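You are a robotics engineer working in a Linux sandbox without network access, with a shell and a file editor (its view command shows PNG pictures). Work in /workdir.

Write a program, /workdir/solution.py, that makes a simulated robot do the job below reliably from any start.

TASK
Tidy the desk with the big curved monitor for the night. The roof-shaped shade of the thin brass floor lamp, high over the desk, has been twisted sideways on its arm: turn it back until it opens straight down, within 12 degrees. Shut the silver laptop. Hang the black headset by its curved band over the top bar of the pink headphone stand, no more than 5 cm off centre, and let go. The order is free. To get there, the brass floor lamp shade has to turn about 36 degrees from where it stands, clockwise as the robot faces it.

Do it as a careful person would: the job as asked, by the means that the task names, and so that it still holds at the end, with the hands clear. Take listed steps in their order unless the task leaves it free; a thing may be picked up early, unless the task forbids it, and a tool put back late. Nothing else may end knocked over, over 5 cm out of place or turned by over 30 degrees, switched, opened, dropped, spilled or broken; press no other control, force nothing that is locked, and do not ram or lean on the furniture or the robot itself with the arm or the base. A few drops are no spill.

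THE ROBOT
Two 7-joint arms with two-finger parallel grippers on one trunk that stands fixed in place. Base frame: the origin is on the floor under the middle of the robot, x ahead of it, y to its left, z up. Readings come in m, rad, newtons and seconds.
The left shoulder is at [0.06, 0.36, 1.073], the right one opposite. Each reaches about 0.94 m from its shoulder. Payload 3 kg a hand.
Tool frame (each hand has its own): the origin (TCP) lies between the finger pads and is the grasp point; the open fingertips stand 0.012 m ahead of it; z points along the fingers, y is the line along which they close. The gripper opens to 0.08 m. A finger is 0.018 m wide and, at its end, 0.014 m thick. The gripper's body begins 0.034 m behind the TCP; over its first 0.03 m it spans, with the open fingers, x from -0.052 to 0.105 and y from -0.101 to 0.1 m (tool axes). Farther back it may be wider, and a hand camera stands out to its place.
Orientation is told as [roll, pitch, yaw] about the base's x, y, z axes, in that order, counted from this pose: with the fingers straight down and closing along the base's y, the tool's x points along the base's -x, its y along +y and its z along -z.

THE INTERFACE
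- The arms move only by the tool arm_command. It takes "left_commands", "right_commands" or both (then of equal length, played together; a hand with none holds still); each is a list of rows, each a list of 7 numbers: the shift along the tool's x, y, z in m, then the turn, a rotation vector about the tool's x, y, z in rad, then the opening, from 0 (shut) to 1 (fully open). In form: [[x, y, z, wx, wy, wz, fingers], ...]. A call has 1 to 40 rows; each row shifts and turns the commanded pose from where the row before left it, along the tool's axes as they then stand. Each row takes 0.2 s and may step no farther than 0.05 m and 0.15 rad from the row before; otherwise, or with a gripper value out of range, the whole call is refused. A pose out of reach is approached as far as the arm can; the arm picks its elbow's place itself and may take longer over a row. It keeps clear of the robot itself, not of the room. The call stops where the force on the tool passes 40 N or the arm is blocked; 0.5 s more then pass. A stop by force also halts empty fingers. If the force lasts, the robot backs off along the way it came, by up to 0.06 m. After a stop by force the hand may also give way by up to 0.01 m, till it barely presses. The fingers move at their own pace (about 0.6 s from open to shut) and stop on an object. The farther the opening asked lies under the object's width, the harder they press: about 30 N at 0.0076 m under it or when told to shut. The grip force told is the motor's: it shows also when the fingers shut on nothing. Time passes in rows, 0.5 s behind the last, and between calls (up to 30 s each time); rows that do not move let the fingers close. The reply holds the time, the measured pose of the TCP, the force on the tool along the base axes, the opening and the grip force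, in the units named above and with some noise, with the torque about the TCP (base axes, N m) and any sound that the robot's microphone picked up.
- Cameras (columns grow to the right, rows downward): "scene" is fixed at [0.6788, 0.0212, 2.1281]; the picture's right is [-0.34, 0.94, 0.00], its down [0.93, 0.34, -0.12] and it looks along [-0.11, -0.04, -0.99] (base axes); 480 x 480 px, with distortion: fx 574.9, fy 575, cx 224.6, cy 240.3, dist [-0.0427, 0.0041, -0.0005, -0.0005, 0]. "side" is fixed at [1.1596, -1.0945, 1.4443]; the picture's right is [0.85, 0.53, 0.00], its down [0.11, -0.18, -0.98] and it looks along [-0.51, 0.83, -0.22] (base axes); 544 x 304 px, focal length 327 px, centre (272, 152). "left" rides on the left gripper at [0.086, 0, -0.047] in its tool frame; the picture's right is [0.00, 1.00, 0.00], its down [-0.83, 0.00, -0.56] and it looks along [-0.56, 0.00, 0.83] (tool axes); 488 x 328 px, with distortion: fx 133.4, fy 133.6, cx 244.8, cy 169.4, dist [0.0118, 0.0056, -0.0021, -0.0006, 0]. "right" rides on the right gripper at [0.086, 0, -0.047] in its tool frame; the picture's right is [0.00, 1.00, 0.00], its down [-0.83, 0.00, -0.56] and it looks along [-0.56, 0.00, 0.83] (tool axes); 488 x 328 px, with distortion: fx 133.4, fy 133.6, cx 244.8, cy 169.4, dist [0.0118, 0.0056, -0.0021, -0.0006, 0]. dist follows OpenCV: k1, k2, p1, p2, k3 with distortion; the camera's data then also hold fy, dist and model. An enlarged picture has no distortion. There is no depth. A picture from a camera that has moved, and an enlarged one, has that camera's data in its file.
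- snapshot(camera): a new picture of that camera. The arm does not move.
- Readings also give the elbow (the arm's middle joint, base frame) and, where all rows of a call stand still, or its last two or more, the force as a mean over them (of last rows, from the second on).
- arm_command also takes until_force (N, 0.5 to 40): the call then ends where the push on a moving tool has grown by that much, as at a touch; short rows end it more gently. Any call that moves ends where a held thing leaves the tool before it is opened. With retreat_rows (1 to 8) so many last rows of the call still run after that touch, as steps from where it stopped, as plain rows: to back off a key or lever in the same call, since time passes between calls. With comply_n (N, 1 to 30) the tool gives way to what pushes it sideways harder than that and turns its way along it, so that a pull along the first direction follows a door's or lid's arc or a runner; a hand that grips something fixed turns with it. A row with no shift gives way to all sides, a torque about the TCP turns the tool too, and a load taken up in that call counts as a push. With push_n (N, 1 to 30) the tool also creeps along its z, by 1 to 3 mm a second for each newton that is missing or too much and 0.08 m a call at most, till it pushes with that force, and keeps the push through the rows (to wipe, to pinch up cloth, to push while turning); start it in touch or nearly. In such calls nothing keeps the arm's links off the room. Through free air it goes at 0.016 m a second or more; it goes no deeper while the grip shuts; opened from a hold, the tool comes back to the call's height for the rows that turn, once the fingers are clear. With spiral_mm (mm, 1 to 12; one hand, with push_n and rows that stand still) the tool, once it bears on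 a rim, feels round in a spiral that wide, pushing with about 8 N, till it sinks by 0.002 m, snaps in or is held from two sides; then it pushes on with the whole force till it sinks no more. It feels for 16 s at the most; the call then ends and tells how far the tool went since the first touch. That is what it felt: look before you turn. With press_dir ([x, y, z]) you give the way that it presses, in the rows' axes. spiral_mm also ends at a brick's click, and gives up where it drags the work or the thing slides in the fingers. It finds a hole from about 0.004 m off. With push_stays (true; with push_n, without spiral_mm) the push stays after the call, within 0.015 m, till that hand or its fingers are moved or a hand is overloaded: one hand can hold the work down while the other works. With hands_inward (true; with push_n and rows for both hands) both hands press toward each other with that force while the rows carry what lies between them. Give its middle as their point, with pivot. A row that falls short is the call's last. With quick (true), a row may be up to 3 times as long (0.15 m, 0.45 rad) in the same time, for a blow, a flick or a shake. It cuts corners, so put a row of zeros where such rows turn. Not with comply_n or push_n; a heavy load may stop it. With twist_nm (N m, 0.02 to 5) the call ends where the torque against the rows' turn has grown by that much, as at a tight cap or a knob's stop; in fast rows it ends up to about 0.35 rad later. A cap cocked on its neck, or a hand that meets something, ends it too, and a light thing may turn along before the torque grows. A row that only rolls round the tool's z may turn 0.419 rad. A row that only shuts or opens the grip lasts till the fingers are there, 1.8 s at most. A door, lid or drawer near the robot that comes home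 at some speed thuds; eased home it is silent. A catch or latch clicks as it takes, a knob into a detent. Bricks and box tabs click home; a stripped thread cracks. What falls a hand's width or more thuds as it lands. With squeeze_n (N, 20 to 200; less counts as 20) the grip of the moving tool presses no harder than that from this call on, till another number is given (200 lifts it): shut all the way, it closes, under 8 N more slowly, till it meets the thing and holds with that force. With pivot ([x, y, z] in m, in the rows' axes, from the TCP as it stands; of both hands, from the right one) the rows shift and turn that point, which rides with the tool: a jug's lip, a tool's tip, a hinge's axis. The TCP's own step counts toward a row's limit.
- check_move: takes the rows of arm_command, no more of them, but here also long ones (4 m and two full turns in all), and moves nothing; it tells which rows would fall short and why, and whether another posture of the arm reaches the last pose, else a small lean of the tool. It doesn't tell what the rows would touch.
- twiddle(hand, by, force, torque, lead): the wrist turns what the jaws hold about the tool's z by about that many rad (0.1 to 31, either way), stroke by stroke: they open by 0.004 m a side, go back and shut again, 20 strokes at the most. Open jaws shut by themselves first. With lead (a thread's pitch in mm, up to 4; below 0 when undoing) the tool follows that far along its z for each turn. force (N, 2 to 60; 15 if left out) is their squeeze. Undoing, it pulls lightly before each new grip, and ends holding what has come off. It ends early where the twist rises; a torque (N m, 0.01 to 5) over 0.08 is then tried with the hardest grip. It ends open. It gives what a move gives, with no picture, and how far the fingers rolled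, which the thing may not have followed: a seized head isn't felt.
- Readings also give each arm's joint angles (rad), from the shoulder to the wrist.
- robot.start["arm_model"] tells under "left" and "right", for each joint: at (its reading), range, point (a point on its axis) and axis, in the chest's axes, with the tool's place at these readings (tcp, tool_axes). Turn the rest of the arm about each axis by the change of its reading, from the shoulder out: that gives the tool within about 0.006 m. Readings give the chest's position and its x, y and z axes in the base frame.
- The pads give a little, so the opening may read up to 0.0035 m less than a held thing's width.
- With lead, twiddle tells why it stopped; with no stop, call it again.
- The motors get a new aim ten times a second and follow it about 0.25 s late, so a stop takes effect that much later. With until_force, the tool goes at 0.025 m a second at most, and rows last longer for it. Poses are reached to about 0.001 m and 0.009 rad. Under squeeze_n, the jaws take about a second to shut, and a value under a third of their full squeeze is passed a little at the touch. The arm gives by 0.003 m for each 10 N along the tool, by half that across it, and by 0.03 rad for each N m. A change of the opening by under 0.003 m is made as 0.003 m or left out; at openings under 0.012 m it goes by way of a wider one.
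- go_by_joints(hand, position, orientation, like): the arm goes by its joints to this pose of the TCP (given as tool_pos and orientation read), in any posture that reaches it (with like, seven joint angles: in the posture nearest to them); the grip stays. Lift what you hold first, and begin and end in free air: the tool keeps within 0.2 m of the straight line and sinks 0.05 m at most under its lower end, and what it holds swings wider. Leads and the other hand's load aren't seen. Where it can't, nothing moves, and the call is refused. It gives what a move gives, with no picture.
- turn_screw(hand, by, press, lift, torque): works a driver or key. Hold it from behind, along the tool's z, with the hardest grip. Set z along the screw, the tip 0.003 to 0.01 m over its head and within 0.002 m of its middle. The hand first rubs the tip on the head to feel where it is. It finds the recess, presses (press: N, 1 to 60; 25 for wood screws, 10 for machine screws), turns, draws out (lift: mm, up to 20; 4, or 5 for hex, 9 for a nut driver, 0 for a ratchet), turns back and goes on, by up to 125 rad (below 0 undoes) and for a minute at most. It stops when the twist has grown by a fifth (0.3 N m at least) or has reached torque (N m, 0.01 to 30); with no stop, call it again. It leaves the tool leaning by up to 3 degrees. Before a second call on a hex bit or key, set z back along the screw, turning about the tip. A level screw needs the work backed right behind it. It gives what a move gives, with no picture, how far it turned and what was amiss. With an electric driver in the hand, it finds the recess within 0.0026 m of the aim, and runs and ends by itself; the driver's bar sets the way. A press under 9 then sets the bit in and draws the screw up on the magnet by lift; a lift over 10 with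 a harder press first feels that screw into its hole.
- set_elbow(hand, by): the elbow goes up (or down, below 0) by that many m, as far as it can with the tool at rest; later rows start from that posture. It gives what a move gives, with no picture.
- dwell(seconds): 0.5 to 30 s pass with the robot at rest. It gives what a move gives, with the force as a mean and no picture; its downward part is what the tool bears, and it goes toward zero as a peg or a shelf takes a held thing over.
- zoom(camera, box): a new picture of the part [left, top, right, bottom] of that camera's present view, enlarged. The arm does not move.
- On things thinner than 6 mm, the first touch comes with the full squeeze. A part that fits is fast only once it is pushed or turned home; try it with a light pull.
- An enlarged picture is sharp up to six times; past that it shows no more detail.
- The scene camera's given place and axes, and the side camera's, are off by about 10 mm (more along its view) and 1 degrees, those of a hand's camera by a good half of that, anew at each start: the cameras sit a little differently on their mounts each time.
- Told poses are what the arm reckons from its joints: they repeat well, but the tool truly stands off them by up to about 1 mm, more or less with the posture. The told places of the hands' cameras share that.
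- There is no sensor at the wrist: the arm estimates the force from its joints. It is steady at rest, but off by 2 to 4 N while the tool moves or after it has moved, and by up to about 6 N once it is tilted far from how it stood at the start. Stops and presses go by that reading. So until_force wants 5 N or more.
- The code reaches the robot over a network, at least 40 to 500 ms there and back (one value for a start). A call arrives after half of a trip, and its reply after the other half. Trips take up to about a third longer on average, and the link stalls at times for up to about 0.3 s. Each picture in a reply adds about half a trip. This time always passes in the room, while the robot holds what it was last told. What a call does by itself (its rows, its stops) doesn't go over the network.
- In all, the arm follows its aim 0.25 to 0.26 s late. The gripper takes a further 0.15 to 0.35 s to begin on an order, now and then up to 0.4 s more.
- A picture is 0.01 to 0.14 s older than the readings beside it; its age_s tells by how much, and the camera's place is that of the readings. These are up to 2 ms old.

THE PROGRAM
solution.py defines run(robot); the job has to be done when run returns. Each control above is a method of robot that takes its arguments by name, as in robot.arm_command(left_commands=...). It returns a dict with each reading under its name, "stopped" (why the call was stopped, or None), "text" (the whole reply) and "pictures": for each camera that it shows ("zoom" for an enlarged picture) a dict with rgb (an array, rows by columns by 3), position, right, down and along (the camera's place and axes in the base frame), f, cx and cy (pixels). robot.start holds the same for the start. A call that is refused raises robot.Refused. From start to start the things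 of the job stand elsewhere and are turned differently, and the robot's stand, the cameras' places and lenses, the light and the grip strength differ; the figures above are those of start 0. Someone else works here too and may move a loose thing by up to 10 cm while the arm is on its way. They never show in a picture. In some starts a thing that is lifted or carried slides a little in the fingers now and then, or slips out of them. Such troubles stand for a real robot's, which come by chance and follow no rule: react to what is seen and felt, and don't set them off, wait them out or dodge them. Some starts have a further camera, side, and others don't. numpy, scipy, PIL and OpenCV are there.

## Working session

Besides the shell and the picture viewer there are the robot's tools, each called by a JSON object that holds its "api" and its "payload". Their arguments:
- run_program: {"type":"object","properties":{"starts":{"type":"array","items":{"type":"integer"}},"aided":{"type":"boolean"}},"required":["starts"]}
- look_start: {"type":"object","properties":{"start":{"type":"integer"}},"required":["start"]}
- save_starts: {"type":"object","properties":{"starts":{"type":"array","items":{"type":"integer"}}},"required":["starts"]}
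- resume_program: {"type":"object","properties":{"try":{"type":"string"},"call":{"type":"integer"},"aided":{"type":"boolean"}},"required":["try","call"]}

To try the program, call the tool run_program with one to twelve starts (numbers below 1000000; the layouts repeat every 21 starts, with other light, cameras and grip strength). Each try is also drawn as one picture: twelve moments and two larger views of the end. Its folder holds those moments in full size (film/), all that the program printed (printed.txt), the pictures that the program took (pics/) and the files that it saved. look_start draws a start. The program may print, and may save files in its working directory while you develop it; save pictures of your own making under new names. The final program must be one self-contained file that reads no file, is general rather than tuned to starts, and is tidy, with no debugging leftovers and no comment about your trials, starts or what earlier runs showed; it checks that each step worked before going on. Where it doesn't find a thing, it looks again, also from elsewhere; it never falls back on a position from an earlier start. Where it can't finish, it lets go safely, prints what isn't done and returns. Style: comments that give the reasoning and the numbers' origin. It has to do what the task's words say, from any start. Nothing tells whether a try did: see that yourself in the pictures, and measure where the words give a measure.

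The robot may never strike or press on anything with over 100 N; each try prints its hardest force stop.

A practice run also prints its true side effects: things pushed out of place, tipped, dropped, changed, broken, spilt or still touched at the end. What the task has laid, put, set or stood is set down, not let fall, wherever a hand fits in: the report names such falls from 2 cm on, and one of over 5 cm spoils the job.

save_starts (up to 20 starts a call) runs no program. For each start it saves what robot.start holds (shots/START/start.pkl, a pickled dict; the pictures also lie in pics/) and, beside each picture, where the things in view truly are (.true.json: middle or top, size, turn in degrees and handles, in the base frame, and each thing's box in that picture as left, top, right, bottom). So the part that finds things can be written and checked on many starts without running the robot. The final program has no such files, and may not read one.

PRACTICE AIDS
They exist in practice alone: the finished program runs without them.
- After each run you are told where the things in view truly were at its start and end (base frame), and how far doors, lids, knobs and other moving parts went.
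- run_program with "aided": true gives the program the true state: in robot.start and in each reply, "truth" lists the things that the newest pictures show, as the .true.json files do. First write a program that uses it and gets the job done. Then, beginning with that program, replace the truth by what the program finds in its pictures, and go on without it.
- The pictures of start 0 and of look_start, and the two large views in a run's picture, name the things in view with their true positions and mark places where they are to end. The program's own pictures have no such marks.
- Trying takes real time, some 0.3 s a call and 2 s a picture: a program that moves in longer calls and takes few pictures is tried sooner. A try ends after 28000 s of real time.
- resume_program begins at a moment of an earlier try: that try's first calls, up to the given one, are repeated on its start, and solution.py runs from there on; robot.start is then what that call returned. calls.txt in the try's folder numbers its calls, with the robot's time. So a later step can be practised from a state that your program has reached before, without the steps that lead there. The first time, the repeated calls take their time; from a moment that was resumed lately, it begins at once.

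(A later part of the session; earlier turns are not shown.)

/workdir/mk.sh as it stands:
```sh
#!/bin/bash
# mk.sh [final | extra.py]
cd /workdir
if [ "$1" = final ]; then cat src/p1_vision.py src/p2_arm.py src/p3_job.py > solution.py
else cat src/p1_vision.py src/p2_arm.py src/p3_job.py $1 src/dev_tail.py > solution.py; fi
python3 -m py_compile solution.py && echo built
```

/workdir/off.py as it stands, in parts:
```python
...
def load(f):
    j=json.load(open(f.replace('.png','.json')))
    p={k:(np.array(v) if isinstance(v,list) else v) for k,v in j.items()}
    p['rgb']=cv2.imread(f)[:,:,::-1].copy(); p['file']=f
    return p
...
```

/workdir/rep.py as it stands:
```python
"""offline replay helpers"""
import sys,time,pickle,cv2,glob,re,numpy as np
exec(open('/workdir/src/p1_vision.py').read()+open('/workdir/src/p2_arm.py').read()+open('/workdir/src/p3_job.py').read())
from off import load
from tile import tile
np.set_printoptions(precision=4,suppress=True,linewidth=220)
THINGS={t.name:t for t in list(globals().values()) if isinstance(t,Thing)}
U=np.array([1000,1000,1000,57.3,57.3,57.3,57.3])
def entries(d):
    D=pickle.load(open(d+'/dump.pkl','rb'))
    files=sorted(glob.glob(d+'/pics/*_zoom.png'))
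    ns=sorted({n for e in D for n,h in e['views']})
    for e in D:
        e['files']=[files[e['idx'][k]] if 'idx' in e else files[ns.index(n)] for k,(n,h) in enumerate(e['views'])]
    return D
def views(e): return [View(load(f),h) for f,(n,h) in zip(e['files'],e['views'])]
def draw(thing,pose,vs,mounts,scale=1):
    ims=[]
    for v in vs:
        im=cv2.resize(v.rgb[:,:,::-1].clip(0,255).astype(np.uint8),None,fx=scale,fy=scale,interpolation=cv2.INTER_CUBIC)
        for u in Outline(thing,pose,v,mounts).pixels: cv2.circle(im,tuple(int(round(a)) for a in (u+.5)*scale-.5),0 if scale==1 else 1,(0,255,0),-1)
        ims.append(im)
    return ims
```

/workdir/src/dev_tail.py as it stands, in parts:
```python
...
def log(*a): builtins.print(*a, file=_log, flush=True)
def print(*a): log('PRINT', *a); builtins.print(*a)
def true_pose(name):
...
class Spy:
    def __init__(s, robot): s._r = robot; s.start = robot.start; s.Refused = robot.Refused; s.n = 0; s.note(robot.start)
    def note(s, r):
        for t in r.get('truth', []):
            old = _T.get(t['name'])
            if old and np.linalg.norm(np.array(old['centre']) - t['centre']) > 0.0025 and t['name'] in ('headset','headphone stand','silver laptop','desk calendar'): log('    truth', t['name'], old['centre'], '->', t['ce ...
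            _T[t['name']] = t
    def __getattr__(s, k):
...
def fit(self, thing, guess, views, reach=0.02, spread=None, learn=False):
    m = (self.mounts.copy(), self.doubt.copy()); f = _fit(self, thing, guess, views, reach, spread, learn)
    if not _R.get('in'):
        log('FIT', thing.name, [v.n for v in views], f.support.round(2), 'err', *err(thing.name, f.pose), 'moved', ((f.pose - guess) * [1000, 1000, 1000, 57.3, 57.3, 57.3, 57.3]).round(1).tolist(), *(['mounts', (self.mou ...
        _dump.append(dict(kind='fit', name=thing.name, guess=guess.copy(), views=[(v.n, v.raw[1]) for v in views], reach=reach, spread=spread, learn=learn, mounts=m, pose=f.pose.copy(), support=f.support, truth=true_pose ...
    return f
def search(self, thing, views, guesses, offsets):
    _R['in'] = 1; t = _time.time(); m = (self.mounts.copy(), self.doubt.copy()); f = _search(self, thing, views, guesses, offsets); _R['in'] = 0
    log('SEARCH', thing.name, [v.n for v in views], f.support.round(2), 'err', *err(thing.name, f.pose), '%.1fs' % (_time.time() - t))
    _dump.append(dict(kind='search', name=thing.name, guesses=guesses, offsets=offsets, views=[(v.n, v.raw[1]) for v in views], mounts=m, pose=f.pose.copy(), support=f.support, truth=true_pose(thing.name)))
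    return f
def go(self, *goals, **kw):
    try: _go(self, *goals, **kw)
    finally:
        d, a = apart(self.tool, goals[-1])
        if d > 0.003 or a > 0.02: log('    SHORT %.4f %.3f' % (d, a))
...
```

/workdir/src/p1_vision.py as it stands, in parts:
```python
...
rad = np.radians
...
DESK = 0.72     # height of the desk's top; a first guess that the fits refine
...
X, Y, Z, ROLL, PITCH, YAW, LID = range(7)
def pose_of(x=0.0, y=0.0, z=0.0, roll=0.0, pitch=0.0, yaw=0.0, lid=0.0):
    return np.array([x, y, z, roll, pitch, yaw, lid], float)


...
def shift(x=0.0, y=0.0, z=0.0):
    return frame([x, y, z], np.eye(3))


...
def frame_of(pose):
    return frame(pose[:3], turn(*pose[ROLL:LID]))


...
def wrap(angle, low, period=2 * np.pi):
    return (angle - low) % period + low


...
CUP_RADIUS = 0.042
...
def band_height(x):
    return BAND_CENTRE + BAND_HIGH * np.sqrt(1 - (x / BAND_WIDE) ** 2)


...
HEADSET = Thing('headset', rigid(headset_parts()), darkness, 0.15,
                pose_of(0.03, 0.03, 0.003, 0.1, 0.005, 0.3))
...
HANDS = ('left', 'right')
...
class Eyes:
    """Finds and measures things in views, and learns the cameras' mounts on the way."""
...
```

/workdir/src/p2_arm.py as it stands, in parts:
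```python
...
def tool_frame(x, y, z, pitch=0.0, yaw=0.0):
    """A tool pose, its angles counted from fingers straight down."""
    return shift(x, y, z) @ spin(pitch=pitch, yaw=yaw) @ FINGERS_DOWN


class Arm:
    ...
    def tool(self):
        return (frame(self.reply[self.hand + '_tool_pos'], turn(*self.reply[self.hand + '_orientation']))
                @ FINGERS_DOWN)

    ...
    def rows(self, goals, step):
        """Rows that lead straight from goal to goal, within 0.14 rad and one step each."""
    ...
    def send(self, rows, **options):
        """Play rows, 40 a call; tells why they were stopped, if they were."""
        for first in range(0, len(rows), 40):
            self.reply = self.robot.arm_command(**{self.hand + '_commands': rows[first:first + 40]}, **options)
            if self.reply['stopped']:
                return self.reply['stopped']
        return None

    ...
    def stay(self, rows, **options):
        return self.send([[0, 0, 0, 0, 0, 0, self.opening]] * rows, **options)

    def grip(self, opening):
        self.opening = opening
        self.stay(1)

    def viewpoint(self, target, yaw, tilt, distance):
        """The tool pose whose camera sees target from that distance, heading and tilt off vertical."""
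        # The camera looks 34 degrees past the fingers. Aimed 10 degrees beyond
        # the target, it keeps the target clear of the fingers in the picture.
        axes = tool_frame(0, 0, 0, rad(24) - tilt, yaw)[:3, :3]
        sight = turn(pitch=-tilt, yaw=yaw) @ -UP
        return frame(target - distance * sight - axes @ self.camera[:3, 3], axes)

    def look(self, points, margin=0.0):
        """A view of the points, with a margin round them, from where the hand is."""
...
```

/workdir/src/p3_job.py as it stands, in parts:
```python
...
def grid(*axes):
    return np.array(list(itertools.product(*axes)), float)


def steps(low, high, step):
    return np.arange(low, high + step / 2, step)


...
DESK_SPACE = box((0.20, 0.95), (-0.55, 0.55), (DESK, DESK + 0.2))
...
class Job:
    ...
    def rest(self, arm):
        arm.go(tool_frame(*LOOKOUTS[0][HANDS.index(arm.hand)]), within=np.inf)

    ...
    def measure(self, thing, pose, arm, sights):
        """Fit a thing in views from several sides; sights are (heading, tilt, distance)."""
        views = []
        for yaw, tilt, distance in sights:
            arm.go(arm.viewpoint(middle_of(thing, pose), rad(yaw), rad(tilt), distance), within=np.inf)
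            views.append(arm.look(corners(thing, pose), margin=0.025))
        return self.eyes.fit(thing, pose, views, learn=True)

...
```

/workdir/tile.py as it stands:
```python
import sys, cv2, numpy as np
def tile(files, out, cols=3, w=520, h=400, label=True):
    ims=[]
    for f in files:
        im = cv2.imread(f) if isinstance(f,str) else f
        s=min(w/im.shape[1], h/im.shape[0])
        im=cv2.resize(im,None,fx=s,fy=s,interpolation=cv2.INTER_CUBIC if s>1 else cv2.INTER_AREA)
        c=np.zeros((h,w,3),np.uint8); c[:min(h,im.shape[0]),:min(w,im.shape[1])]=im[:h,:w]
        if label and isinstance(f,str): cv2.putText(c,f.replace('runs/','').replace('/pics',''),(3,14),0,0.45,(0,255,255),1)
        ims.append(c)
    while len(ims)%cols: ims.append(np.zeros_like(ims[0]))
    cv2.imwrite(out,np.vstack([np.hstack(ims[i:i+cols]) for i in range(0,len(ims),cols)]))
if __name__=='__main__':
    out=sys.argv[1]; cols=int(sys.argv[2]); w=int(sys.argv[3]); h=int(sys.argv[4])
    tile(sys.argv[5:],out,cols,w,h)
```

View /workdir/view/a.png

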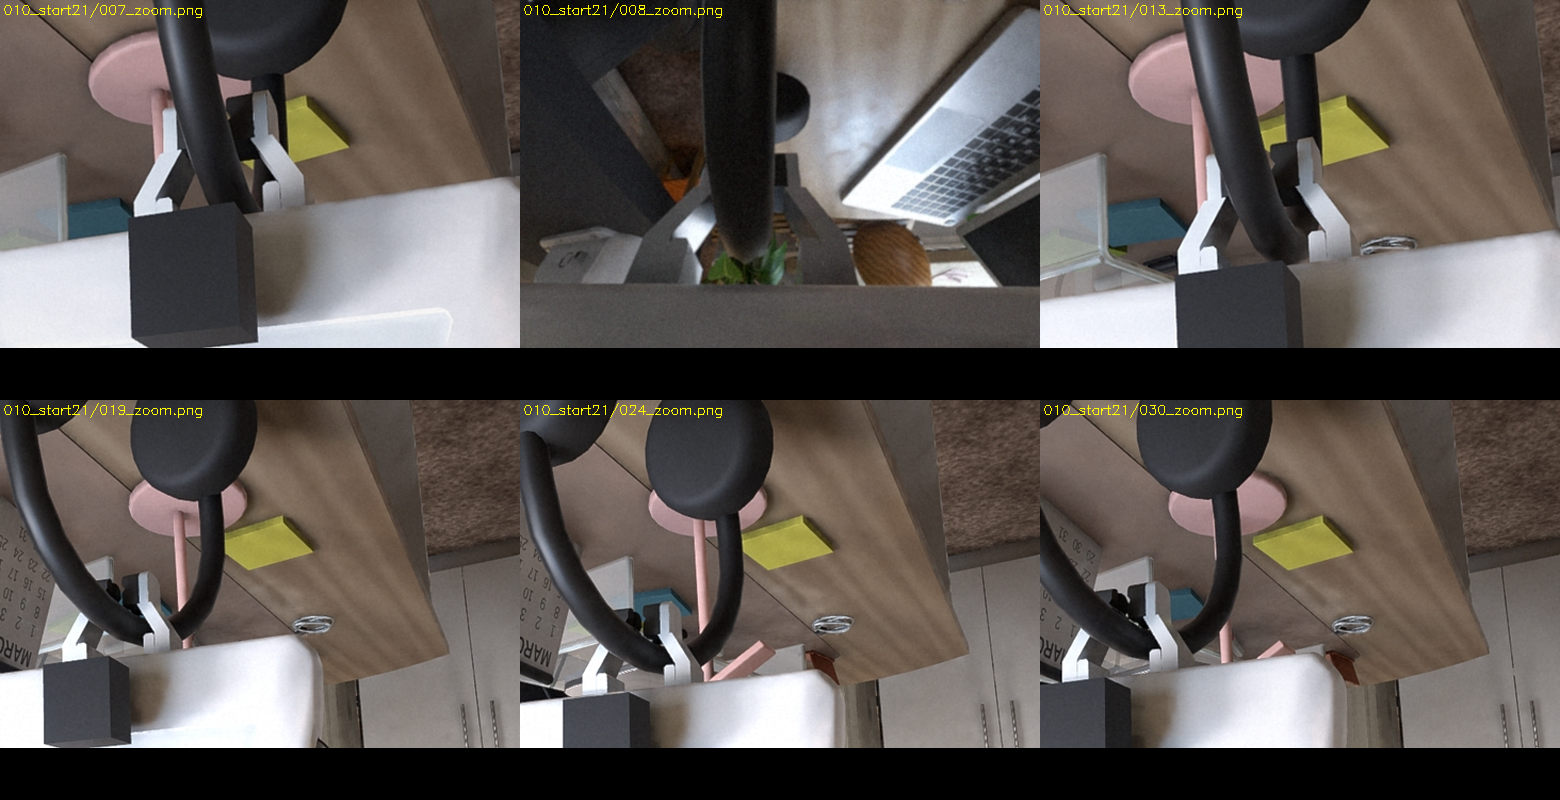

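View /workdir/runs/009_start20/film.png

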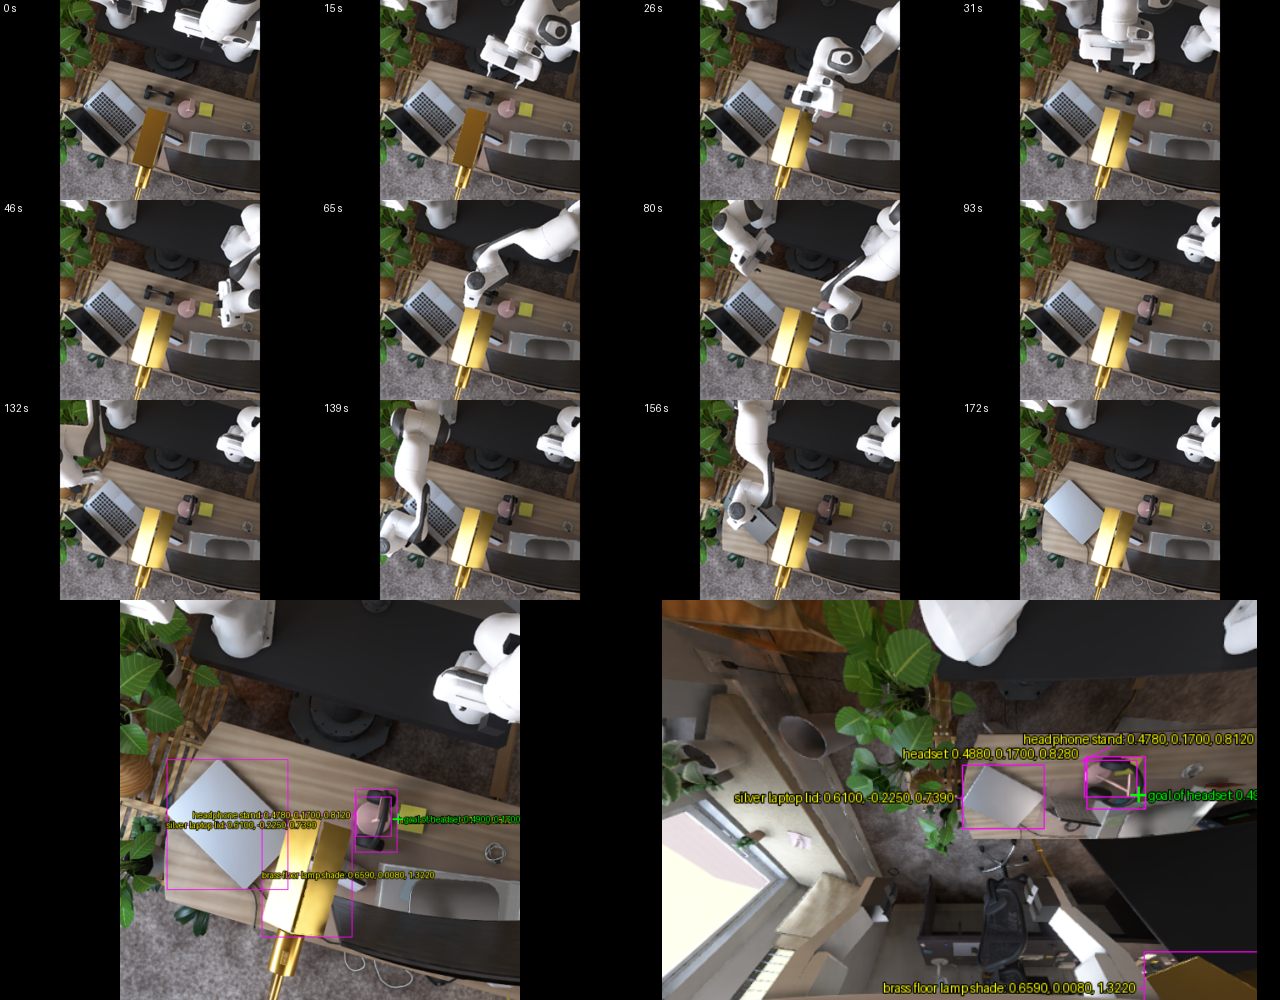

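```bash
cd /workdir && python3 - <<'EOF'
import json,glob
f=sorted(glob.glob('shots/*/pics/*scene.true.json')+glob.glob('shots/*/*.true.json')+glob.glob('start0/pics/*.true.json'))
print(len(f),f[:3])
for t in json.load(open(f[0])):
    if any(k in t['name'] for k in ('head','lamp','laptop')): print(t)
EOF
python3 tile.py view/a.png 3 520 400 $(ls runs/009_start20/pics/*_zoom.png | sed -n '19,27p')
```

```text
20 ['shots/0/pics/000_scene.true.json', 'shots/1/pics/000_scene.true.json', 'shots/10/pics/000_scene.true.json']Traceback (most recent call last):
  File "<stdin>", line 5, in <module>
  File "<stdin>", line 5, in <genexpr>
TypeError: string indices must be integers, not 'str'
```

View /workdir/view/a.png

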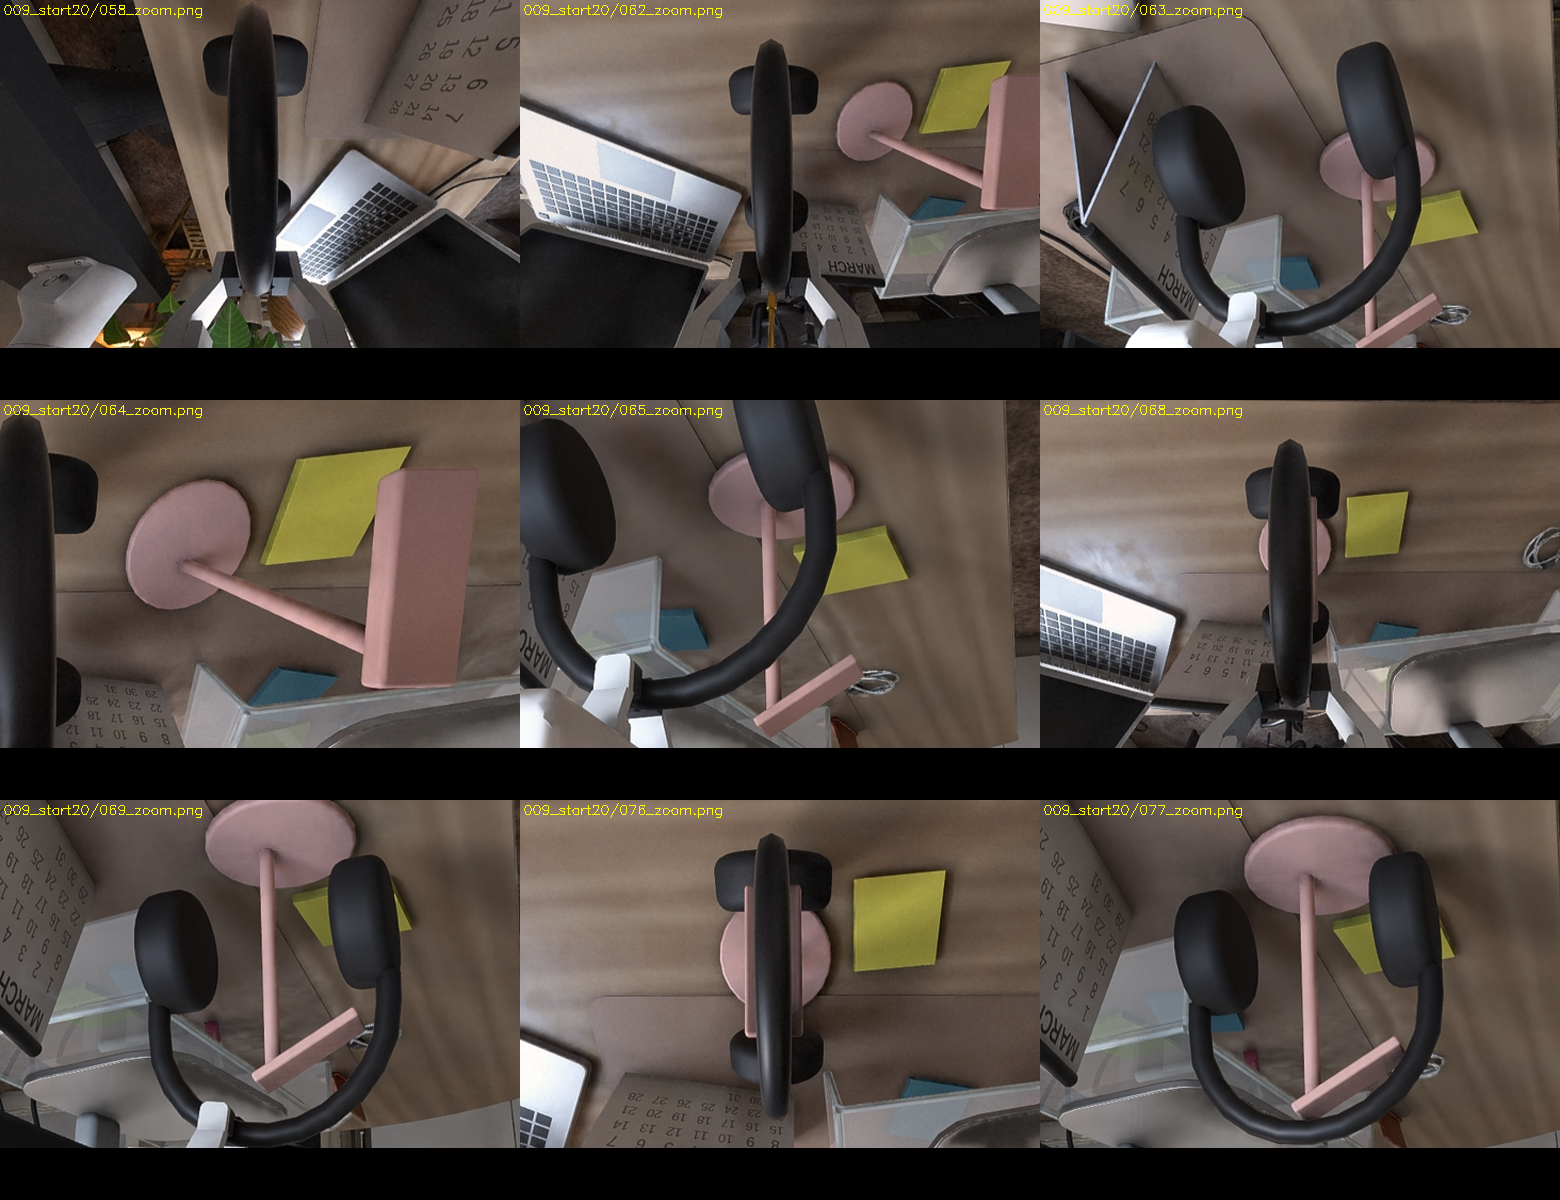

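```bash
cd /workdir && cat > e7.py <<'EOF'


def run(robot):
    job = Job(robot); arm = job.left; w = job.right
    h = true_pose('headset'); h[YAW] = wrap(h[YAW], rad(-135), np.pi)
    s = true_pose('headphone stand')
    def T():
        t = _T['headset']; log('   T', t['centre'], t.get('yaw'), t.get('tilt'), 'tool', arm.tool[:3, 3], 'gap', arm.gap)
    G = tool_frame(0.028, 0, band_height(0.028) - 0.002)
    grasp = frame_of(h) @ G
    arm.opening = 0.6
    arm.go(shift(z=0.1) @ grasp); arm.go(grasp, step=0.02); T()
    arm.grip(0)
    arm.go(shift(z=0.016) @ grasp, step=0.01); T()
    p = pose_of(s[X] - 0.03, s[Y] - 0.15, h[Z])
    arm.go(shift(z=0.016) @ frame_of(p) @ G, step=0.02); T()
    # careful set-down and release
    arm.send(arm.rows([shift(z=-0.006) @ frame_of(p) @ G], 0.002), until_force=6); T()
    arm.grip(0.3); T()
    for k in range(3): arm.stay(5); T()
    arm.grip(0.7); T()
    for k in range(3): arm.stay(5); T()
    arm.go(frame_of(p) @ G, step=0.02)
    arm.grip(0); T()
    p[ROLL] = rad(6)
    arm.go(shift(z=0.028) @ frame_of(p) @ G, step=0.01); T()
    arm.grip(0.8); T()
    for k in range(3): arm.stay(3); T()
    job.rest(arm); job.rest(w); T()
    views = [a.look(DESK_SPACE) for a in (arm, w)]
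    guesses = [pose_of(p[X], p[Y], DESK + CUP_RADIUS, rad(r), 0, rad(y)) for r in (0, 50, 104) for y in range(0, 360, 15)]
    f = job.eyes.search(HEADSET, views, guesses, grid(*[steps(-0.14, 0.14, 0.008)] * 2, [0]))
    log(f.pose * [1, 1, 1, 57.3, 57.3, 57.3, 1])
    h = job.measure(HEADSET, f.pose, arm, [(0, 14, 0.38), (-70, 22, 0.38)]).pose
    log(repr(h))
EOF
./mk.sh e7.py
```

```text
built
```

{"api": "run_program", "payload": {"starts": [3,20], "aided": true}}

```text
start 3: the program ran to its end; ended at 48 s after 29 calls; force stops 0; side effects: headset tipped; headset was dropped, not set down; picture: runs/011_start3/film.png
truly, at the start (base frame, m): brass floor lamp shade middle [0.611, -0.033, 1.32], turned to -36.0 degrees (shut -40.0, open 40.0); silver laptop lid middle [0.686, -0.342, 0.844], turned to 104.1 degrees (shut 0.0, open 130.0); headset middle [0.317, -0.054, 0.813], turned 175.0 degrees; headphone stand middle [0.428, 0.12, 0.812], turned -90.0 degrees; brass floor lamp switch middle [0.741, -0.04, 1.337], turned to -12.0 degrees (shut -12.0, open 12.0)
truly, at the end (base frame, m): brass floor lamp shade middle [0.611, -0.033, 1.32], turned to -36.0 degrees (shut -40.0, open 40.0); silver laptop lid middle [0.686, -0.342, 0.844], turned to 104.1 degrees (shut 0.0, open 130.0); headset middle [0.388, -0.175, 0.748], turned 90.0 degrees; headphone stand middle [0.428, 0.12, 0.812], turned -90.0 degrees; desk calendar middle [0.6, 0.04, 0.79], turned -100.0 degrees; silver laptop middle [0.56, -0.275, 0.726], turned -118.0 degrees
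truly, parts that move: brass floor lamp shade turns from -40 (shut) to 40 (open) degrees: -36 at the start, -36 to -36 on the way, -36 at the end; silver laptop lid turns from 0 (shut) to 130 (open) degrees: 104.1 at the start, 104.1 to 104.1 on the way, 104.1 at the end; brass floor lamp switch turns from -12 (shut) to 12 (open) degrees: -12 at the start, -12 to -12 on the way, -12 at the end

start 20: the program ran to its end; ended at 48 s after 29 calls; force stops 0; side effects: headset tipped; headset was dropped, not set down; picture: runs/011_start20/film.png
truly, at the start (base frame, m): brass floor lamp shade middle [0.661, 0.017, 1.32], turned to -36.0 degrees (shut -40.0, open 40.0); silver laptop lid middle [0.735, -0.292, 0.844], turned to 104.1 degrees (shut 0.0, open 130.0); headset middle [0.45, -0.01, 0.813], turned 180.0 degrees; headphone stand middle [0.478, 0.17, 0.812], turned -90.0 degrees
truly, at the end (base frame, m): brass floor lamp shade middle [0.661, 0.017, 1.32], turned to -36.0 degrees (shut -40.0, open 40.0); silver laptop lid middle [0.735, -0.292, 0.844], turned to 104.1 degrees (shut 0.0, open 130.0); headset middle [0.438, -0.126, 0.748], turned 91.0 degrees; headphone stand middle [0.478, 0.17, 0.812], turned -90.0 degrees; desk calendar middle [0.65, 0.09, 0.79], turned -100.0 degrees; silver laptop middle [0.61, -0.225, 0.726], turned -118.0 degrees
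truly, parts that move: brass floor lamp shade turns from -40 (shut) to 40 (open) degrees: -36 at the start, -36 to -36 on the way, -36 at the end; silver laptop lid turns from 0 (shut) to 130 (open) degrees: 104.1 at the start, 104.1 to 104.1 on the way, 104.1 at the end; silver laptop power button slides from 0 (shut) to 2 (open) mm: -0 at the start, -0 to -0 on the way, -0 at the end
```

```bash
cd /workdir && for d in runs/011_*; do cut -c1-170 $d/log.txt | grep -v "^    truth\|  #"; done
```

```text
   T [0.45, -0.01, 0.813] 180.0 0 tool [ 0.4502 -0.0378  0.8898] gap 0.048
   T [0.449, -0.011, 0.829] 180.0 1 tool [ 0.4497 -0.0384  0.9059] gap 0.0157
   T [0.449, 0.021, 0.829] -90.0 0 tool [0.4764 0.0203 0.9054] gap 0.0157
   T [0.45, 0.021, 0.815] -90.0 0 tool [0.4766 0.0203 0.8918] gap 0.0157
   T [0.448, 0.023, 0.814] -90.0 1 tool [0.4767 0.0202 0.8919] gap 0.0237
   T [0.448, 0.023, 0.814] -90.0 1 tool [0.4767 0.0202 0.8919] gap 0.0237
   T [0.448, 0.023, 0.814] -90.0 1 tool [0.4767 0.0202 0.8919] gap 0.0237
   T [0.448, 0.023, 0.814] -90.0 1 tool [0.4766 0.0202 0.8919] gap 0.0237
   T [0.448, 0.031, 0.813] -90.0 7 tool [0.4767 0.0202 0.8919] gap 0.0557
   T [0.448, 0.031, 0.813] -90.0 7 tool [0.4767 0.0202 0.8919] gap 0.0557
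   T [0.448, 0.031, 0.813] -90.0 7 tool [0.4767 0.0202 0.8919] gap 0.0557
   T [0.448, 0.031, 0.813] -90.0 7 tool [0.4767 0.0202 0.8919] gap 0.0557
   T [0.448, 0.021, 0.814] -90.0 1 tool [0.4758 0.0201 0.8892] gap 0.0158
   T [0.448, 0.016, 0.842] -90.0 6 tool [0.4761 0.0073 0.9166] gap 0.0158
   T [0.438, -0.126, 0.748] 91.0 104 tool [0.4763 0.007  0.9162] gap 0.0638
   T [0.438, -0.126, 0.748] 91.0 104 tool [0.4763 0.007  0.9162] gap 0.0638
   T [0.438, -0.126, 0.748] 91.0 104 tool [0.4763 0.007  0.9162] gap 0.0638
   T [0.438, -0.126, 0.748] 91.0 104 tool [0.4763 0.007  0.9162] gap 0.0638
    SHORT 0.0032 0.006
   T [0.438, -0.126, 0.748] 91.0 104 tool [0.3029 0.2199 1.3514] gap 0.0638
SEARCH headset [24, 25] [0.91 0.88] err [4.6, -1.6, -0.1, 105.4, -0.1, 0.8, 0.0] ('tilt', 104) 1.5s
[  0.441   -0.0785   0.7615 105.436   -0.0575   1.7991   0.    ]
FIT headset [27, 29] [0.69 0.74] err [0.3, 0.2, -1.9, 107.3, -0.1, -0.1, 0.0] ('tilt', 104) moved [-3.5, 1.4, -0.2, 1.9, -0.0, -0.9, 0.0] mounts [1.5, 3.5, 0.9, 1.1, 9.8,
array([ 0.4375, -0.0771,  0.7612,  1.8726, -0.0011,  0.0153,  0.    ])
   T [0.317, -0.054, 0.813] 175.0 0 tool [ 0.3149 -0.0826  0.8886] gap 0.0481
   T [0.318, -0.053, 0.829] 175.0 0 tool [ 0.3152 -0.0819  0.9051] gap 0.0158
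   T [0.397, -0.03, 0.829] -90.0 0 tool [ 0.4259 -0.0297  0.905 ] gap 0.0158
   T [0.398, -0.03, 0.815] -90.0 0 tool [ 0.4261 -0.03    0.8904] gap 0.0158
   T [0.396, -0.03, 0.814] -90.0 1 tool [ 0.4262 -0.0301  0.8906] gap 0.0238
   T [0.396, -0.03, 0.814] -90.0 1 tool [ 0.4261 -0.0301  0.8905] gap 0.0238
   T [0.396, -0.03, 0.814] -90.0 1 tool [ 0.4261 -0.0301  0.8905] gap 0.0238
   T [0.396, -0.03, 0.814] -90.0 1 tool [ 0.4261 -0.0301  0.8905] gap 0.0238
   T [0.396, -0.03, 0.814] -90.0 1 tool [ 0.4261 -0.0301  0.8905] gap 0.0559
   T [0.396, -0.03, 0.814] -90.0 1 tool [ 0.4261 -0.0301  0.8905] gap 0.0559
   T [0.396, -0.03, 0.814] -90.0 1 tool [ 0.4261 -0.0301  0.8905] gap 0.0559
   T [0.396, -0.03, 0.814] -90.0 1 tool [ 0.4261 -0.0301  0.8905] gap 0.0559
   T [0.396, -0.03, 0.814] -90.0 1 tool [ 0.426  -0.0301  0.8898] gap 0.0158
   T [0.396, -0.035, 0.841] -90.0 6 tool [ 0.4259 -0.043   0.9159] gap 0.0158
   T [0.388, -0.175, 0.748] 90.0 104 tool [ 0.4261 -0.043   0.9154] gap 0.0636
   T [0.388, -0.175, 0.748] 90.0 104 tool [ 0.4261 -0.043   0.9155] gap 0.0636
   T [0.388, -0.175, 0.748] 90.0 104 tool [ 0.4261 -0.043   0.9155] gap 0.0636
   T [0.388, -0.175, 0.748] 90.0 104 tool [ 0.4261 -0.043   0.9155] gap 0.0636
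   T [0.388, -0.175, 0.748] 90.0 104 tool [0.2986 0.2179 1.3506] gap 0.0636
SEARCH headset [24, 25] [0.88 0.89] err [4.1, -4.5, -3.6, 106.3, -0.1, 0.6, 0.0] ('tilt', 104) 1.5s
[  0.3916  -0.1305   0.7586 106.2666  -0.0717   0.5518   0.    ]
FIT headset [27, 29] [0.68 0.72] err [0.2, -0.4, -6.6, 108.3, -0.1, -0.7, 0.0] ('tilt', 104) moved [-2.8, 3.5, -1.2, 2.0, -0.0, -1.3, 0.0] mounts [-0.6, 2.9, -4.1, 11.3, 
array([ 0.3888, -0.127 ,  0.7574,  1.8896, -0.0016, -0.0127,  0.    ])
```

```bash
cd /workdir && cat > v1.py <<'EOF'
from rep import *
ims=[]
for d in sys.argv[1:]:
    for e in entries(d):
        vs=views(e)
        if e['kind']=='search': continue
        eyes=Eyes(); f=eyes.fit(HEADSET,e['guess'],vs,learn=True)
        ims+=draw(HEADSET,f.pose,vs,eyes.mounts,2)
tile(ims,'view/a.png',2,780,520)
EOF
python3 v1.py runs/011_start3 runs/011_start20
```

```text
(no output)
```

View /workdir/view/a.png

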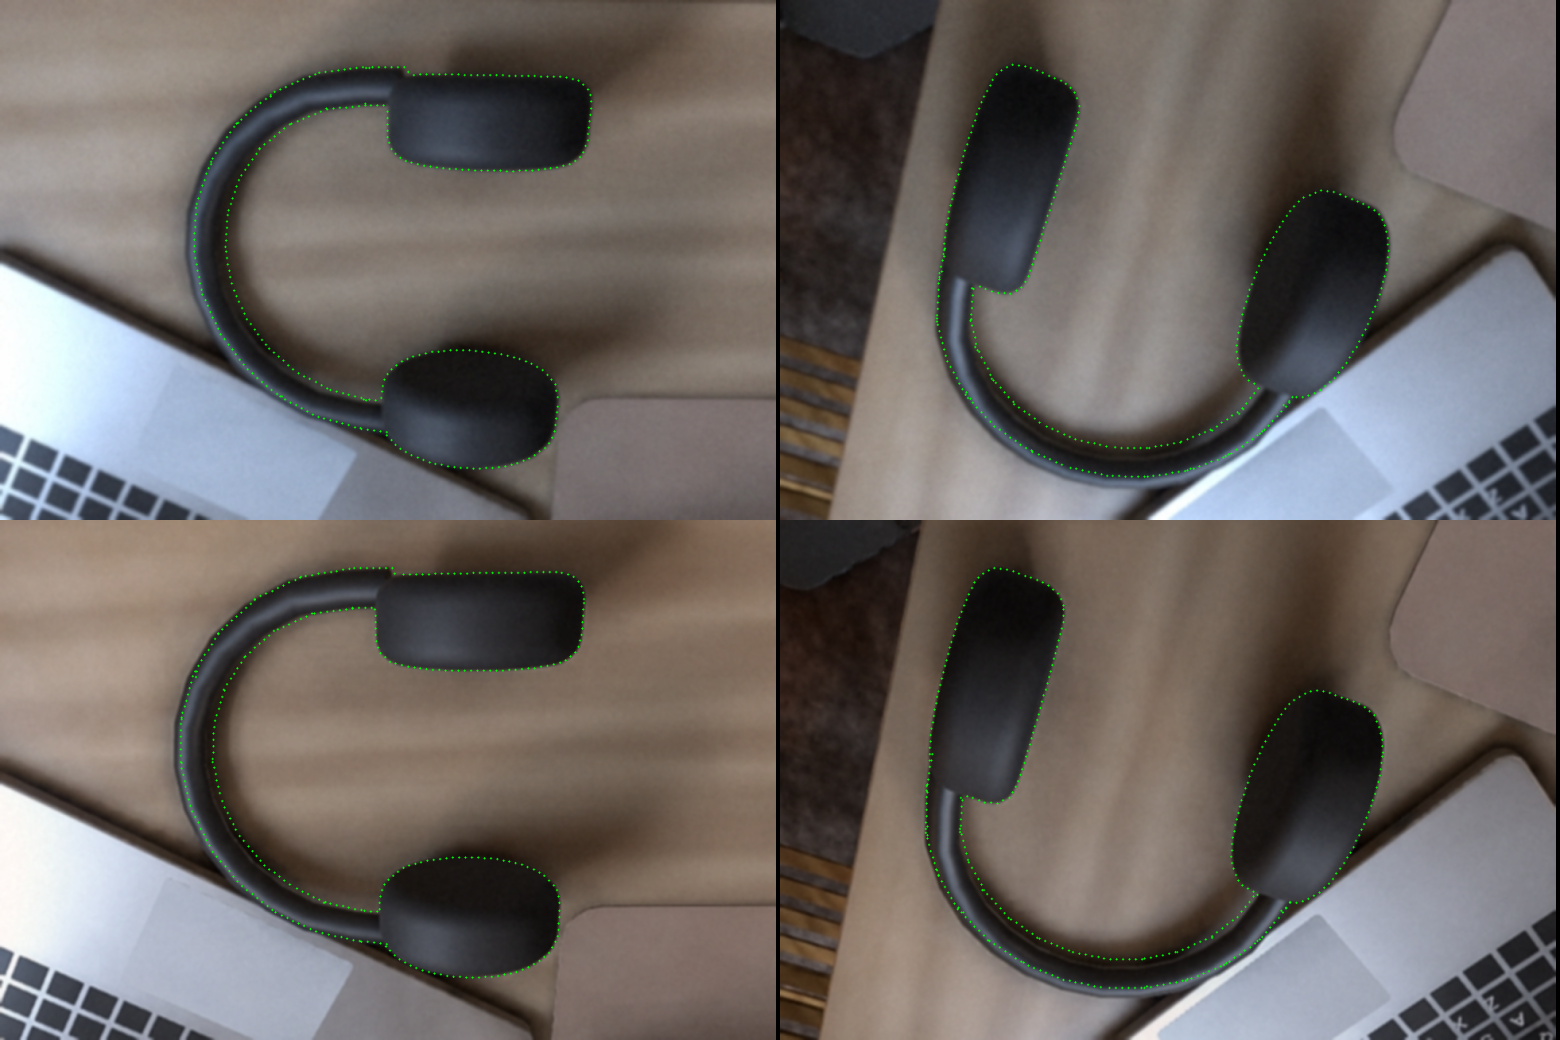

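```bash
cd /workdir && python3 - <<'EOF'
import json,glob
f=sorted(glob.glob('shots/*/pics/*scene.true.json'))
j=json.load(open(f[0])); print(j.keys())
for k in j:
    if isinstance(j[k],list):
        for t in j[k]:
            if isinstance(t,dict) and any(k in t['name'] for k in ('head','lamp','laptop')): print(t)
EOF
cat fitdev.py | head -80; cat m2.py; cat runs/011_start20/calls.txt
```

```text
dict_keys(['time_s', 'things'])
{'name': 'brass floor lamp shade', 'centre': [0.711, 0.067, 1.32], 'moves': 'turns', 'axis': [1.0, 0.0, 0.0], 'pivot': [0.802, 0.06, 1.31], 'now': -36.0, 'shut_open': [-40.0, 40.0], 'box': [186, 265, 289, 415]}
{'name': 'silver laptop lid', 'centre': [0.785, -0.242, 0.844], 'handles': [[0.809, -0.255, 0.952]], 'moves': 'turns', 'axis': [0.47, 0.88, 0.0], 'pivot': [0.759, -0.228, 0.736], 'now': 104.1, 'shut_open': [0.0, 130.0], 'box': [30, 261, 161, 387]}
{'name': 'headset', 'centre': [0.417, 0.048, 0.813], 'size': [0.084, 0.171, 0.186], 'yaw': -9.0, 'tilt': 0, 'foot_top_z': [0.72, 0.906], 'box': [238, 187, 310, 248]}
{'name': 'headphone stand', 'centre': [0.528, 0.22, 0.812], 'size': [0.104, 0.104, 0.182], 'yaw': -90.0, 'tilt': 1, 'foot_top_z': [0.72, 0.904], 'box': [302, 260, 346, 308]}
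from off import *
from tile import tile
from scipy.ndimage import map_coordinates
def rotm(v): return Rot.from_rotvec(v).as_matrix()
def ring(r,n=24):
    a=np.arange(n)*2*np.pi/n; return np.c_[r*np.cos(a),r*np.sin(a),np.zeros(n)]
def lathe(profile,n=24): return np.vstack([ring(r,n)+[0,0,z] for r,z in profile])
def box(x,y,z): return np.array([[a,b,c] for a in x for b in y for c in z],float)
def rbox(h,r):
    out=[]
    dirs=np.array([[1,0,0],[0,1,0],[0,0,1],[.707,.707,0],[.707,0,.707],[0,.707,.707],[.577,.577,.577]])
    for s in box([-1,1],[-1,1],[-1,1]): out.append(s*(np.array(h)-r+r*dirs))
    return np.vstack(out)
class V:
    def __init__(s,f,cam,ev):
        s.p=load(f) if isinstance(f,str) else f; s.cam=cam; s.c,s.R=frame(s.p)
        x=np.log(cv2.GaussianBlur(s.p['rgb'].astype(np.float32),(0,0),0.7)+8)
        s.x=x; s.e=ev(x[...,0],x[...,1],x[...,2])
    def proj(s,P,d):
        q=(P-s.c-s.R@d[:3])@(s.R@rotm(d[3:]))
        return s.p['f']*q[:,:2]/q[:,2:]+[s.p['cx']-OFF,s.p['cy']-OFF]
OFF=0.5
def outline(parts,v,d,step=4):
    uv=v.proj(np.vstack(parts),d); H,W=v.e.shape
    st=np.cumsum([0]+[len(p) for p in parts]); hulls=[]
    for a,b in zip(st,st[1:]): hulls.append(a+cv2.convexHull(uv[a:b].astype(np.float32),returnPoints=False).ravel())
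    I,J,T,N,K=[],[],[],[],[]
    for k,h in enumerate(hulls):
        nx=np.roll(h,-1); e=uv[nx]-uv[h]; L=np.linalg.norm(e,axis=1)+1e-9; c=np.r_[0,np.cumsum(L)]
        s=np.arange(step/2,min(c[-1],4000),step); i=np.searchsorted(c,s)-1
        I.append(h[i]);J.append(nx[i]);T.append((s-c[i])/L[i]);N.append(np.c_[e[i,1],-e[i,0]]/L[i,None]);K.append(np.full(len(i),k))
    I,J,T,N,K=map(np.concatenate,(I,J,T,N,K)); P=uv[I]*(1-T[:,None])+uv[J]*T[:,None]
    m=np.zeros((H,W),np.uint8)
    for h in hulls: cv2.fillConvexPoly(m,np.round(uv[h]*8).astype(np.int32),1,shift=3)
    ok=(P>3).all(1)&(P<[W-4,H-4]).all(1)
    o=np.round(P+2.5*N).astype(int).clip(0,[W-1,H-1]); ok&=m[o[:,1],o[:,0]]==0
    return I[ok],J[ok],T[ok],N[ok],P[ok]
def edges(v,P,N,reach,generic):
    s=np.arange(-reach-3,reach+3.1,0.5); Q=P[:,None]+s[None,:,None]*N[:,None]
    samp=lambda im:map_coordinates(im,[Q[...,1],Q[...,0]],order=1,mode='nearest')
    def diff(a):
        c=np.c_[np.zeros(len(a)),np.cumsum(a,1)]; i=np.arange(6,len(s)-6)
        return ((c[:,i]-c[:,i-3])-(c[:,i+4]-c[:,i+1]))/3
    g=diff(samp(v.e))
    if generic: g=np.maximum(g,0)+generic*np.sqrt(sum(diff(samp(np.exp(v.x[...,k])/100))**2 for k in range(3)))
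    so=s[6:-6]; k=(g*(1-0.5*(so/reach)**2)).argmax(1); return so[k],g[np.arange(len(k)),k]
def fit(items,x0,sig,mounts,reaches=(25,15,10,6,4,3,2,2),cams=('left','right'),msig=[.006]*3+[.01]*3):
    # items: (shape(x)->parts, views, min contrast, generic)
    n=len(x0); z=np.r_[x0,np.concatenate([mounts[c] for c in cams])]; z0=np.r_[x0,np.zeros(6*len(cams))]; S=np.r_[sig,list(msig)*len(cams)]
    md=lambda z,c: z[n+6*cams.index(c):n+6*cams.index(c)+6] if c in cams else mounts[c]
    for reach in reaches:
        obs=[]
        for shape,views,thr,gen in items:
            parts=shape(z[:n]); o=[]
            for v in views:
                I,J,T,N,P=outline(parts,v,md(z,v.cam))
                if len(I)==0: continue
                s,g=edges(v,P,N,reach,gen if reach<5 else 0); k=g>thr
                o.append((v,I[k],J[k],T[k,None],N[k],(P+s[:,None]*N)[k]))
            obs.append((shape,o))
        def res(z):
            out=[]
            for shape,o in obs:
                X=np.vstack(shape(z[:n]))
                for v,I,J,T,N,E in o:
                    uv=v.proj(X,md(z,v.cam)); out.append(((uv[I]*(1-T)+uv[J]*T-E)*N).sum(1))
            return np.concatenate(out)
        sc=max(0.5,reach/4)
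        r=least_squares(lambda z:np.r_[res(z)/sc,3*(z-z0)/S],z,loss='cauchy',x_scale=S,max_nfev=12); z=r.x
        print(reach,len(res(z)),np.median(np.abs(res(z))).round(2),end=' | ')
    print()
    for c in cams: mounts[c]=md(z,c)
    return z[:n]
def draw(shape,x,views,mounts,scale=1):
    ims=[]
    for v in views:
        im=cv2.resize(v.p['rgb'][:,:,::-1],None,fx=scale,fy=scale)
        for u in outline(shape(x),v,mounts[v.cam],4)[4]: cv2.circle(im,tuple(int(round(a)) for a in (u+.5)*scale-.5),0 if scale==1 else 1,(0,255,0),-1)
        ims.append(im)
    return ims
from fitdev import *
import pickle
np.set_printoptions(precision=4,suppress=True,linewidth=200)
f=lambda i:'runs/003_start0/pics/%03d_zoom.png'%i
dk=lambda r,g,b:-np.clip((r+g+b)/3,3.0,5.3)
vs=[V(f(i),'right',dk) for i in (3,40,44,47)]
def lap(x):
    px,py,pz,yaw,ang,sw,s0,s1,sn,kw,k0,k1,kz=x
    d=np.array([-np.cos(ang),0,np.sin(ang)]); n=np.array([np.sin(ang),0,np.cos(ang)])
    parts=[np.array([d*s+n*sn+[0,y,0] for s in(s0,s1) for y in(-sw,sw)]), box([-k0,-k1],[-kw,kw],[kz])]
    return [p@rotm([0,0,yaw]).T+[px,py,pz] for p in parts]
x=np.array([.759,-.228,.736,np.radians(-28),np.radians(104.1),.155,.01,.214,0,.143,.03,.125,-.003])
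sig=np.array([.0005,.0005,.0005,.01,.002]+[.01]*3+[.003]+[.01]*3+[.002])
mounts={'left':np.zeros(6),'right':np.zeros(6)}
x=fit([(lap,vs,.15,0)],x,sig,mounts,reaches=(12,10,8,6,4,4,3,3,2,2))
print('px,py,pz,yaw,ang,sw,s0,s1,sn,kw,k0,k1,kz',x,np.degrees(x[3:5]),mounts['right'],pickle.load(open('m1.pkl','rb')))
tile(draw(lap,x,vs,mounts,2),'view/a.png',2,780,523)
1 3.3 s arm_command
2 4.9 s arm_command
3 6.3 s arm_command
4 7.3 s arm_command
5 11.8 s arm_command
6 14.5 s arm_command
7 15.9 s arm_command
8 17.5 s arm_command
9 19.1 s arm_command
10 20.6 s arm_command
11 22.0 s arm_command
12 23.6 s arm_command
13 25.2 s arm_command
14 26.7 s arm_command
15 27.5 s arm_command
16 28.7 s arm_command
17 30.0 s arm_command
18 31.4 s arm_command
19 32.6 s arm_command
20 33.7 s arm_command
21 34.9 s arm_command
22 38.1 s arm_command
23 41.0 s arm_command
24 41.0 s zoom
25 41.1 s zoom
26 45.7 s arm_command
27 45.7 s zoom
28 48.1 s arm_command
29 48.2 s zoom
```

```bash
cd /workdir && cat > e8.py <<'EOF'


def run(robot):
    job = Job(robot); arm = job.left; w = job.right
    def T():
        t = _T['headset']; log('   T', t['centre'], t.get('yaw'), t.get('tilt'), 'tool', arm.tool[:3, 3], 'gap', arm.gap)
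    h = pose_of(0.4375, -0.0771, 0.762, rad(104.6), 0, 0.0153)
    apex = (frame_of(h) @ [0, 0, 0.1362, 1])[:3]
    log(apex)
    g = tool_frame(apex[0], apex[1], DESK + 0.0135, yaw=h[YAW])
    arm.opening = 0.4
    arm.go(shift(z=0.1) @ g); arm.go(g, step=0.01, until_force=8); T()
    arm.opening = 0; arm.stay(7, squeeze_n=20); T()
    log(arm.reply['text'])
    for k in range(1, 9):
        arm.send(arm.rows([shift(y=0.012 * k, z=0.022 * k) @ g], 0.01)); T()
    for k in range(4):
        arm.stay(10); T()
    w.go(w.viewpoint(np.array([0.44, -0.1, 0.86]), rad(20), rad(70), 0.36), within=np.inf)
    w.look(np.array([[0.44, -0.1, 0.86]]), 0.14)
EOF
./mk.sh e8.py
```

```text
built
```

{"api": "resume_program", "payload": {"try": "011_start20", "call": 29, "aided": true}}

```text
start 20: the program crashed; ended at 48 s after 0 calls; force stops 0; side effects: headset tipped; headset was dropped, not set down; picture: runs/012_start20/film.png
truly, at the start (base frame, m): brass floor lamp shade middle [0.661, 0.017, 1.32], turned to -36.0 degrees (shut -40.0, open 40.0); silver laptop lid middle [0.735, -0.292, 0.844], turned to 104.1 degrees (shut 0.0, open 130.0); headset middle [0.45, -0.01, 0.813], turned 180.0 degrees; headphone stand middle [0.478, 0.17, 0.812], turned -90.0 degrees
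truly, at the end (base frame, m): brass floor lamp shade middle [0.661, 0.017, 1.32], turned to -36.0 degrees (shut -40.0, open 40.0); silver laptop lid middle [0.735, -0.292, 0.844], turned to 104.1 degrees (shut 0.0, open 130.0); headset middle [0.438, -0.126, 0.748], turned 91.0 degrees; headphone stand middle [0.478, 0.17, 0.812], turned -90.0 degrees; desk calendar middle [0.65, 0.09, 0.79], turned -100.0 degrees; silver laptop middle [0.61, -0.225, 0.726], turned -118.0 degrees
truly, parts that move: brass floor lamp shade turns from -40 (shut) to 40 (open) degrees: -36 at the start, -36 to -36 on the way, -36 at the end; silver laptop lid turns from 0 (shut) to 130 (open) degrees: 104.1 at the start, 104.1 to 104.1 on the way, 104.1 at the end; silver laptop power button slides from 0 (shut) to 2 (open) mm: -0 at the start, -0 to -0 on the way, -0 at the end
Traceback (most recent call last):
  File "solution.py", line 771, in run
    try: _run(_R['spy'])
         ~~~~^^^^^^^^^^^
  File "solution.py", line 693, in run
    job = Job(robot); arm = job.left; w = job.right
  File "solution.py", line 485, in __init__
    self.left, self.right = Arm(robot, 'left'), Arm(robot, 'right')
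                            ~~~^^^^^^^^^^^^^^^
  File "solution.py", line 391, in __init__
    self.lens = robot.start['pictures'][hand]
                ~~~~~~~~~~~~~~~~~~~~~~~^^^^^^
KeyError: 'left'
```

```bash
cd /workdir && for d in runs/012_*; do cut -c1-250 $d/log.txt | grep -v "^    truth"; done
```

```text
Traceback (most recent call last):
  File "solution.py", line 771, in run
    try: _run(_R['spy'])
         ~~~~^^^^^^^^^^^
  File "solution.py", line 693, in run
    job = Job(robot); arm = job.left; w = job.right
  File "solution.py", line 485, in __init__
    self.left, self.right = Arm(robot, 'left'), Arm(robot, 'right')
                            ~~~^^^^^^^^^^^^^^^
  File "solution.py", line 391, in __init__
    self.lens = robot.start['pictures'][hand]
                ~~~~~~~~~~~~~~~~~~~~~~~^^^^^^
KeyError: 'left'
```

```bash
cd /workdir && python3 - <<'EOF'
s=open('src/dev_tail.py').read()
s=s.replace("""    def __init__(s, robot): s._r = robot; s.start = robot.start; s.Refused = robot.Refused; s.n = 0; s.note(robot.start)
""","""    def __init__(s, robot):
        s._r = robot; s.start = robot.start; s.Refused = robot.Refused; s.n = 0; s.note(robot.start)
        if 'left' not in s.start.get('pictures', {}) or 'left_tool_pos' not in s.start:
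            s.start = dict(robot.dwell(seconds=0.5)); s.note(s.start)
            s.start['pictures'] = {h: robot.snapshot(camera=h)['pictures'][h] for h in HANDS}
""")
open('src/dev_tail.py','w').write(s)
EOF
./mk.sh e8.py
```

```text
built
```

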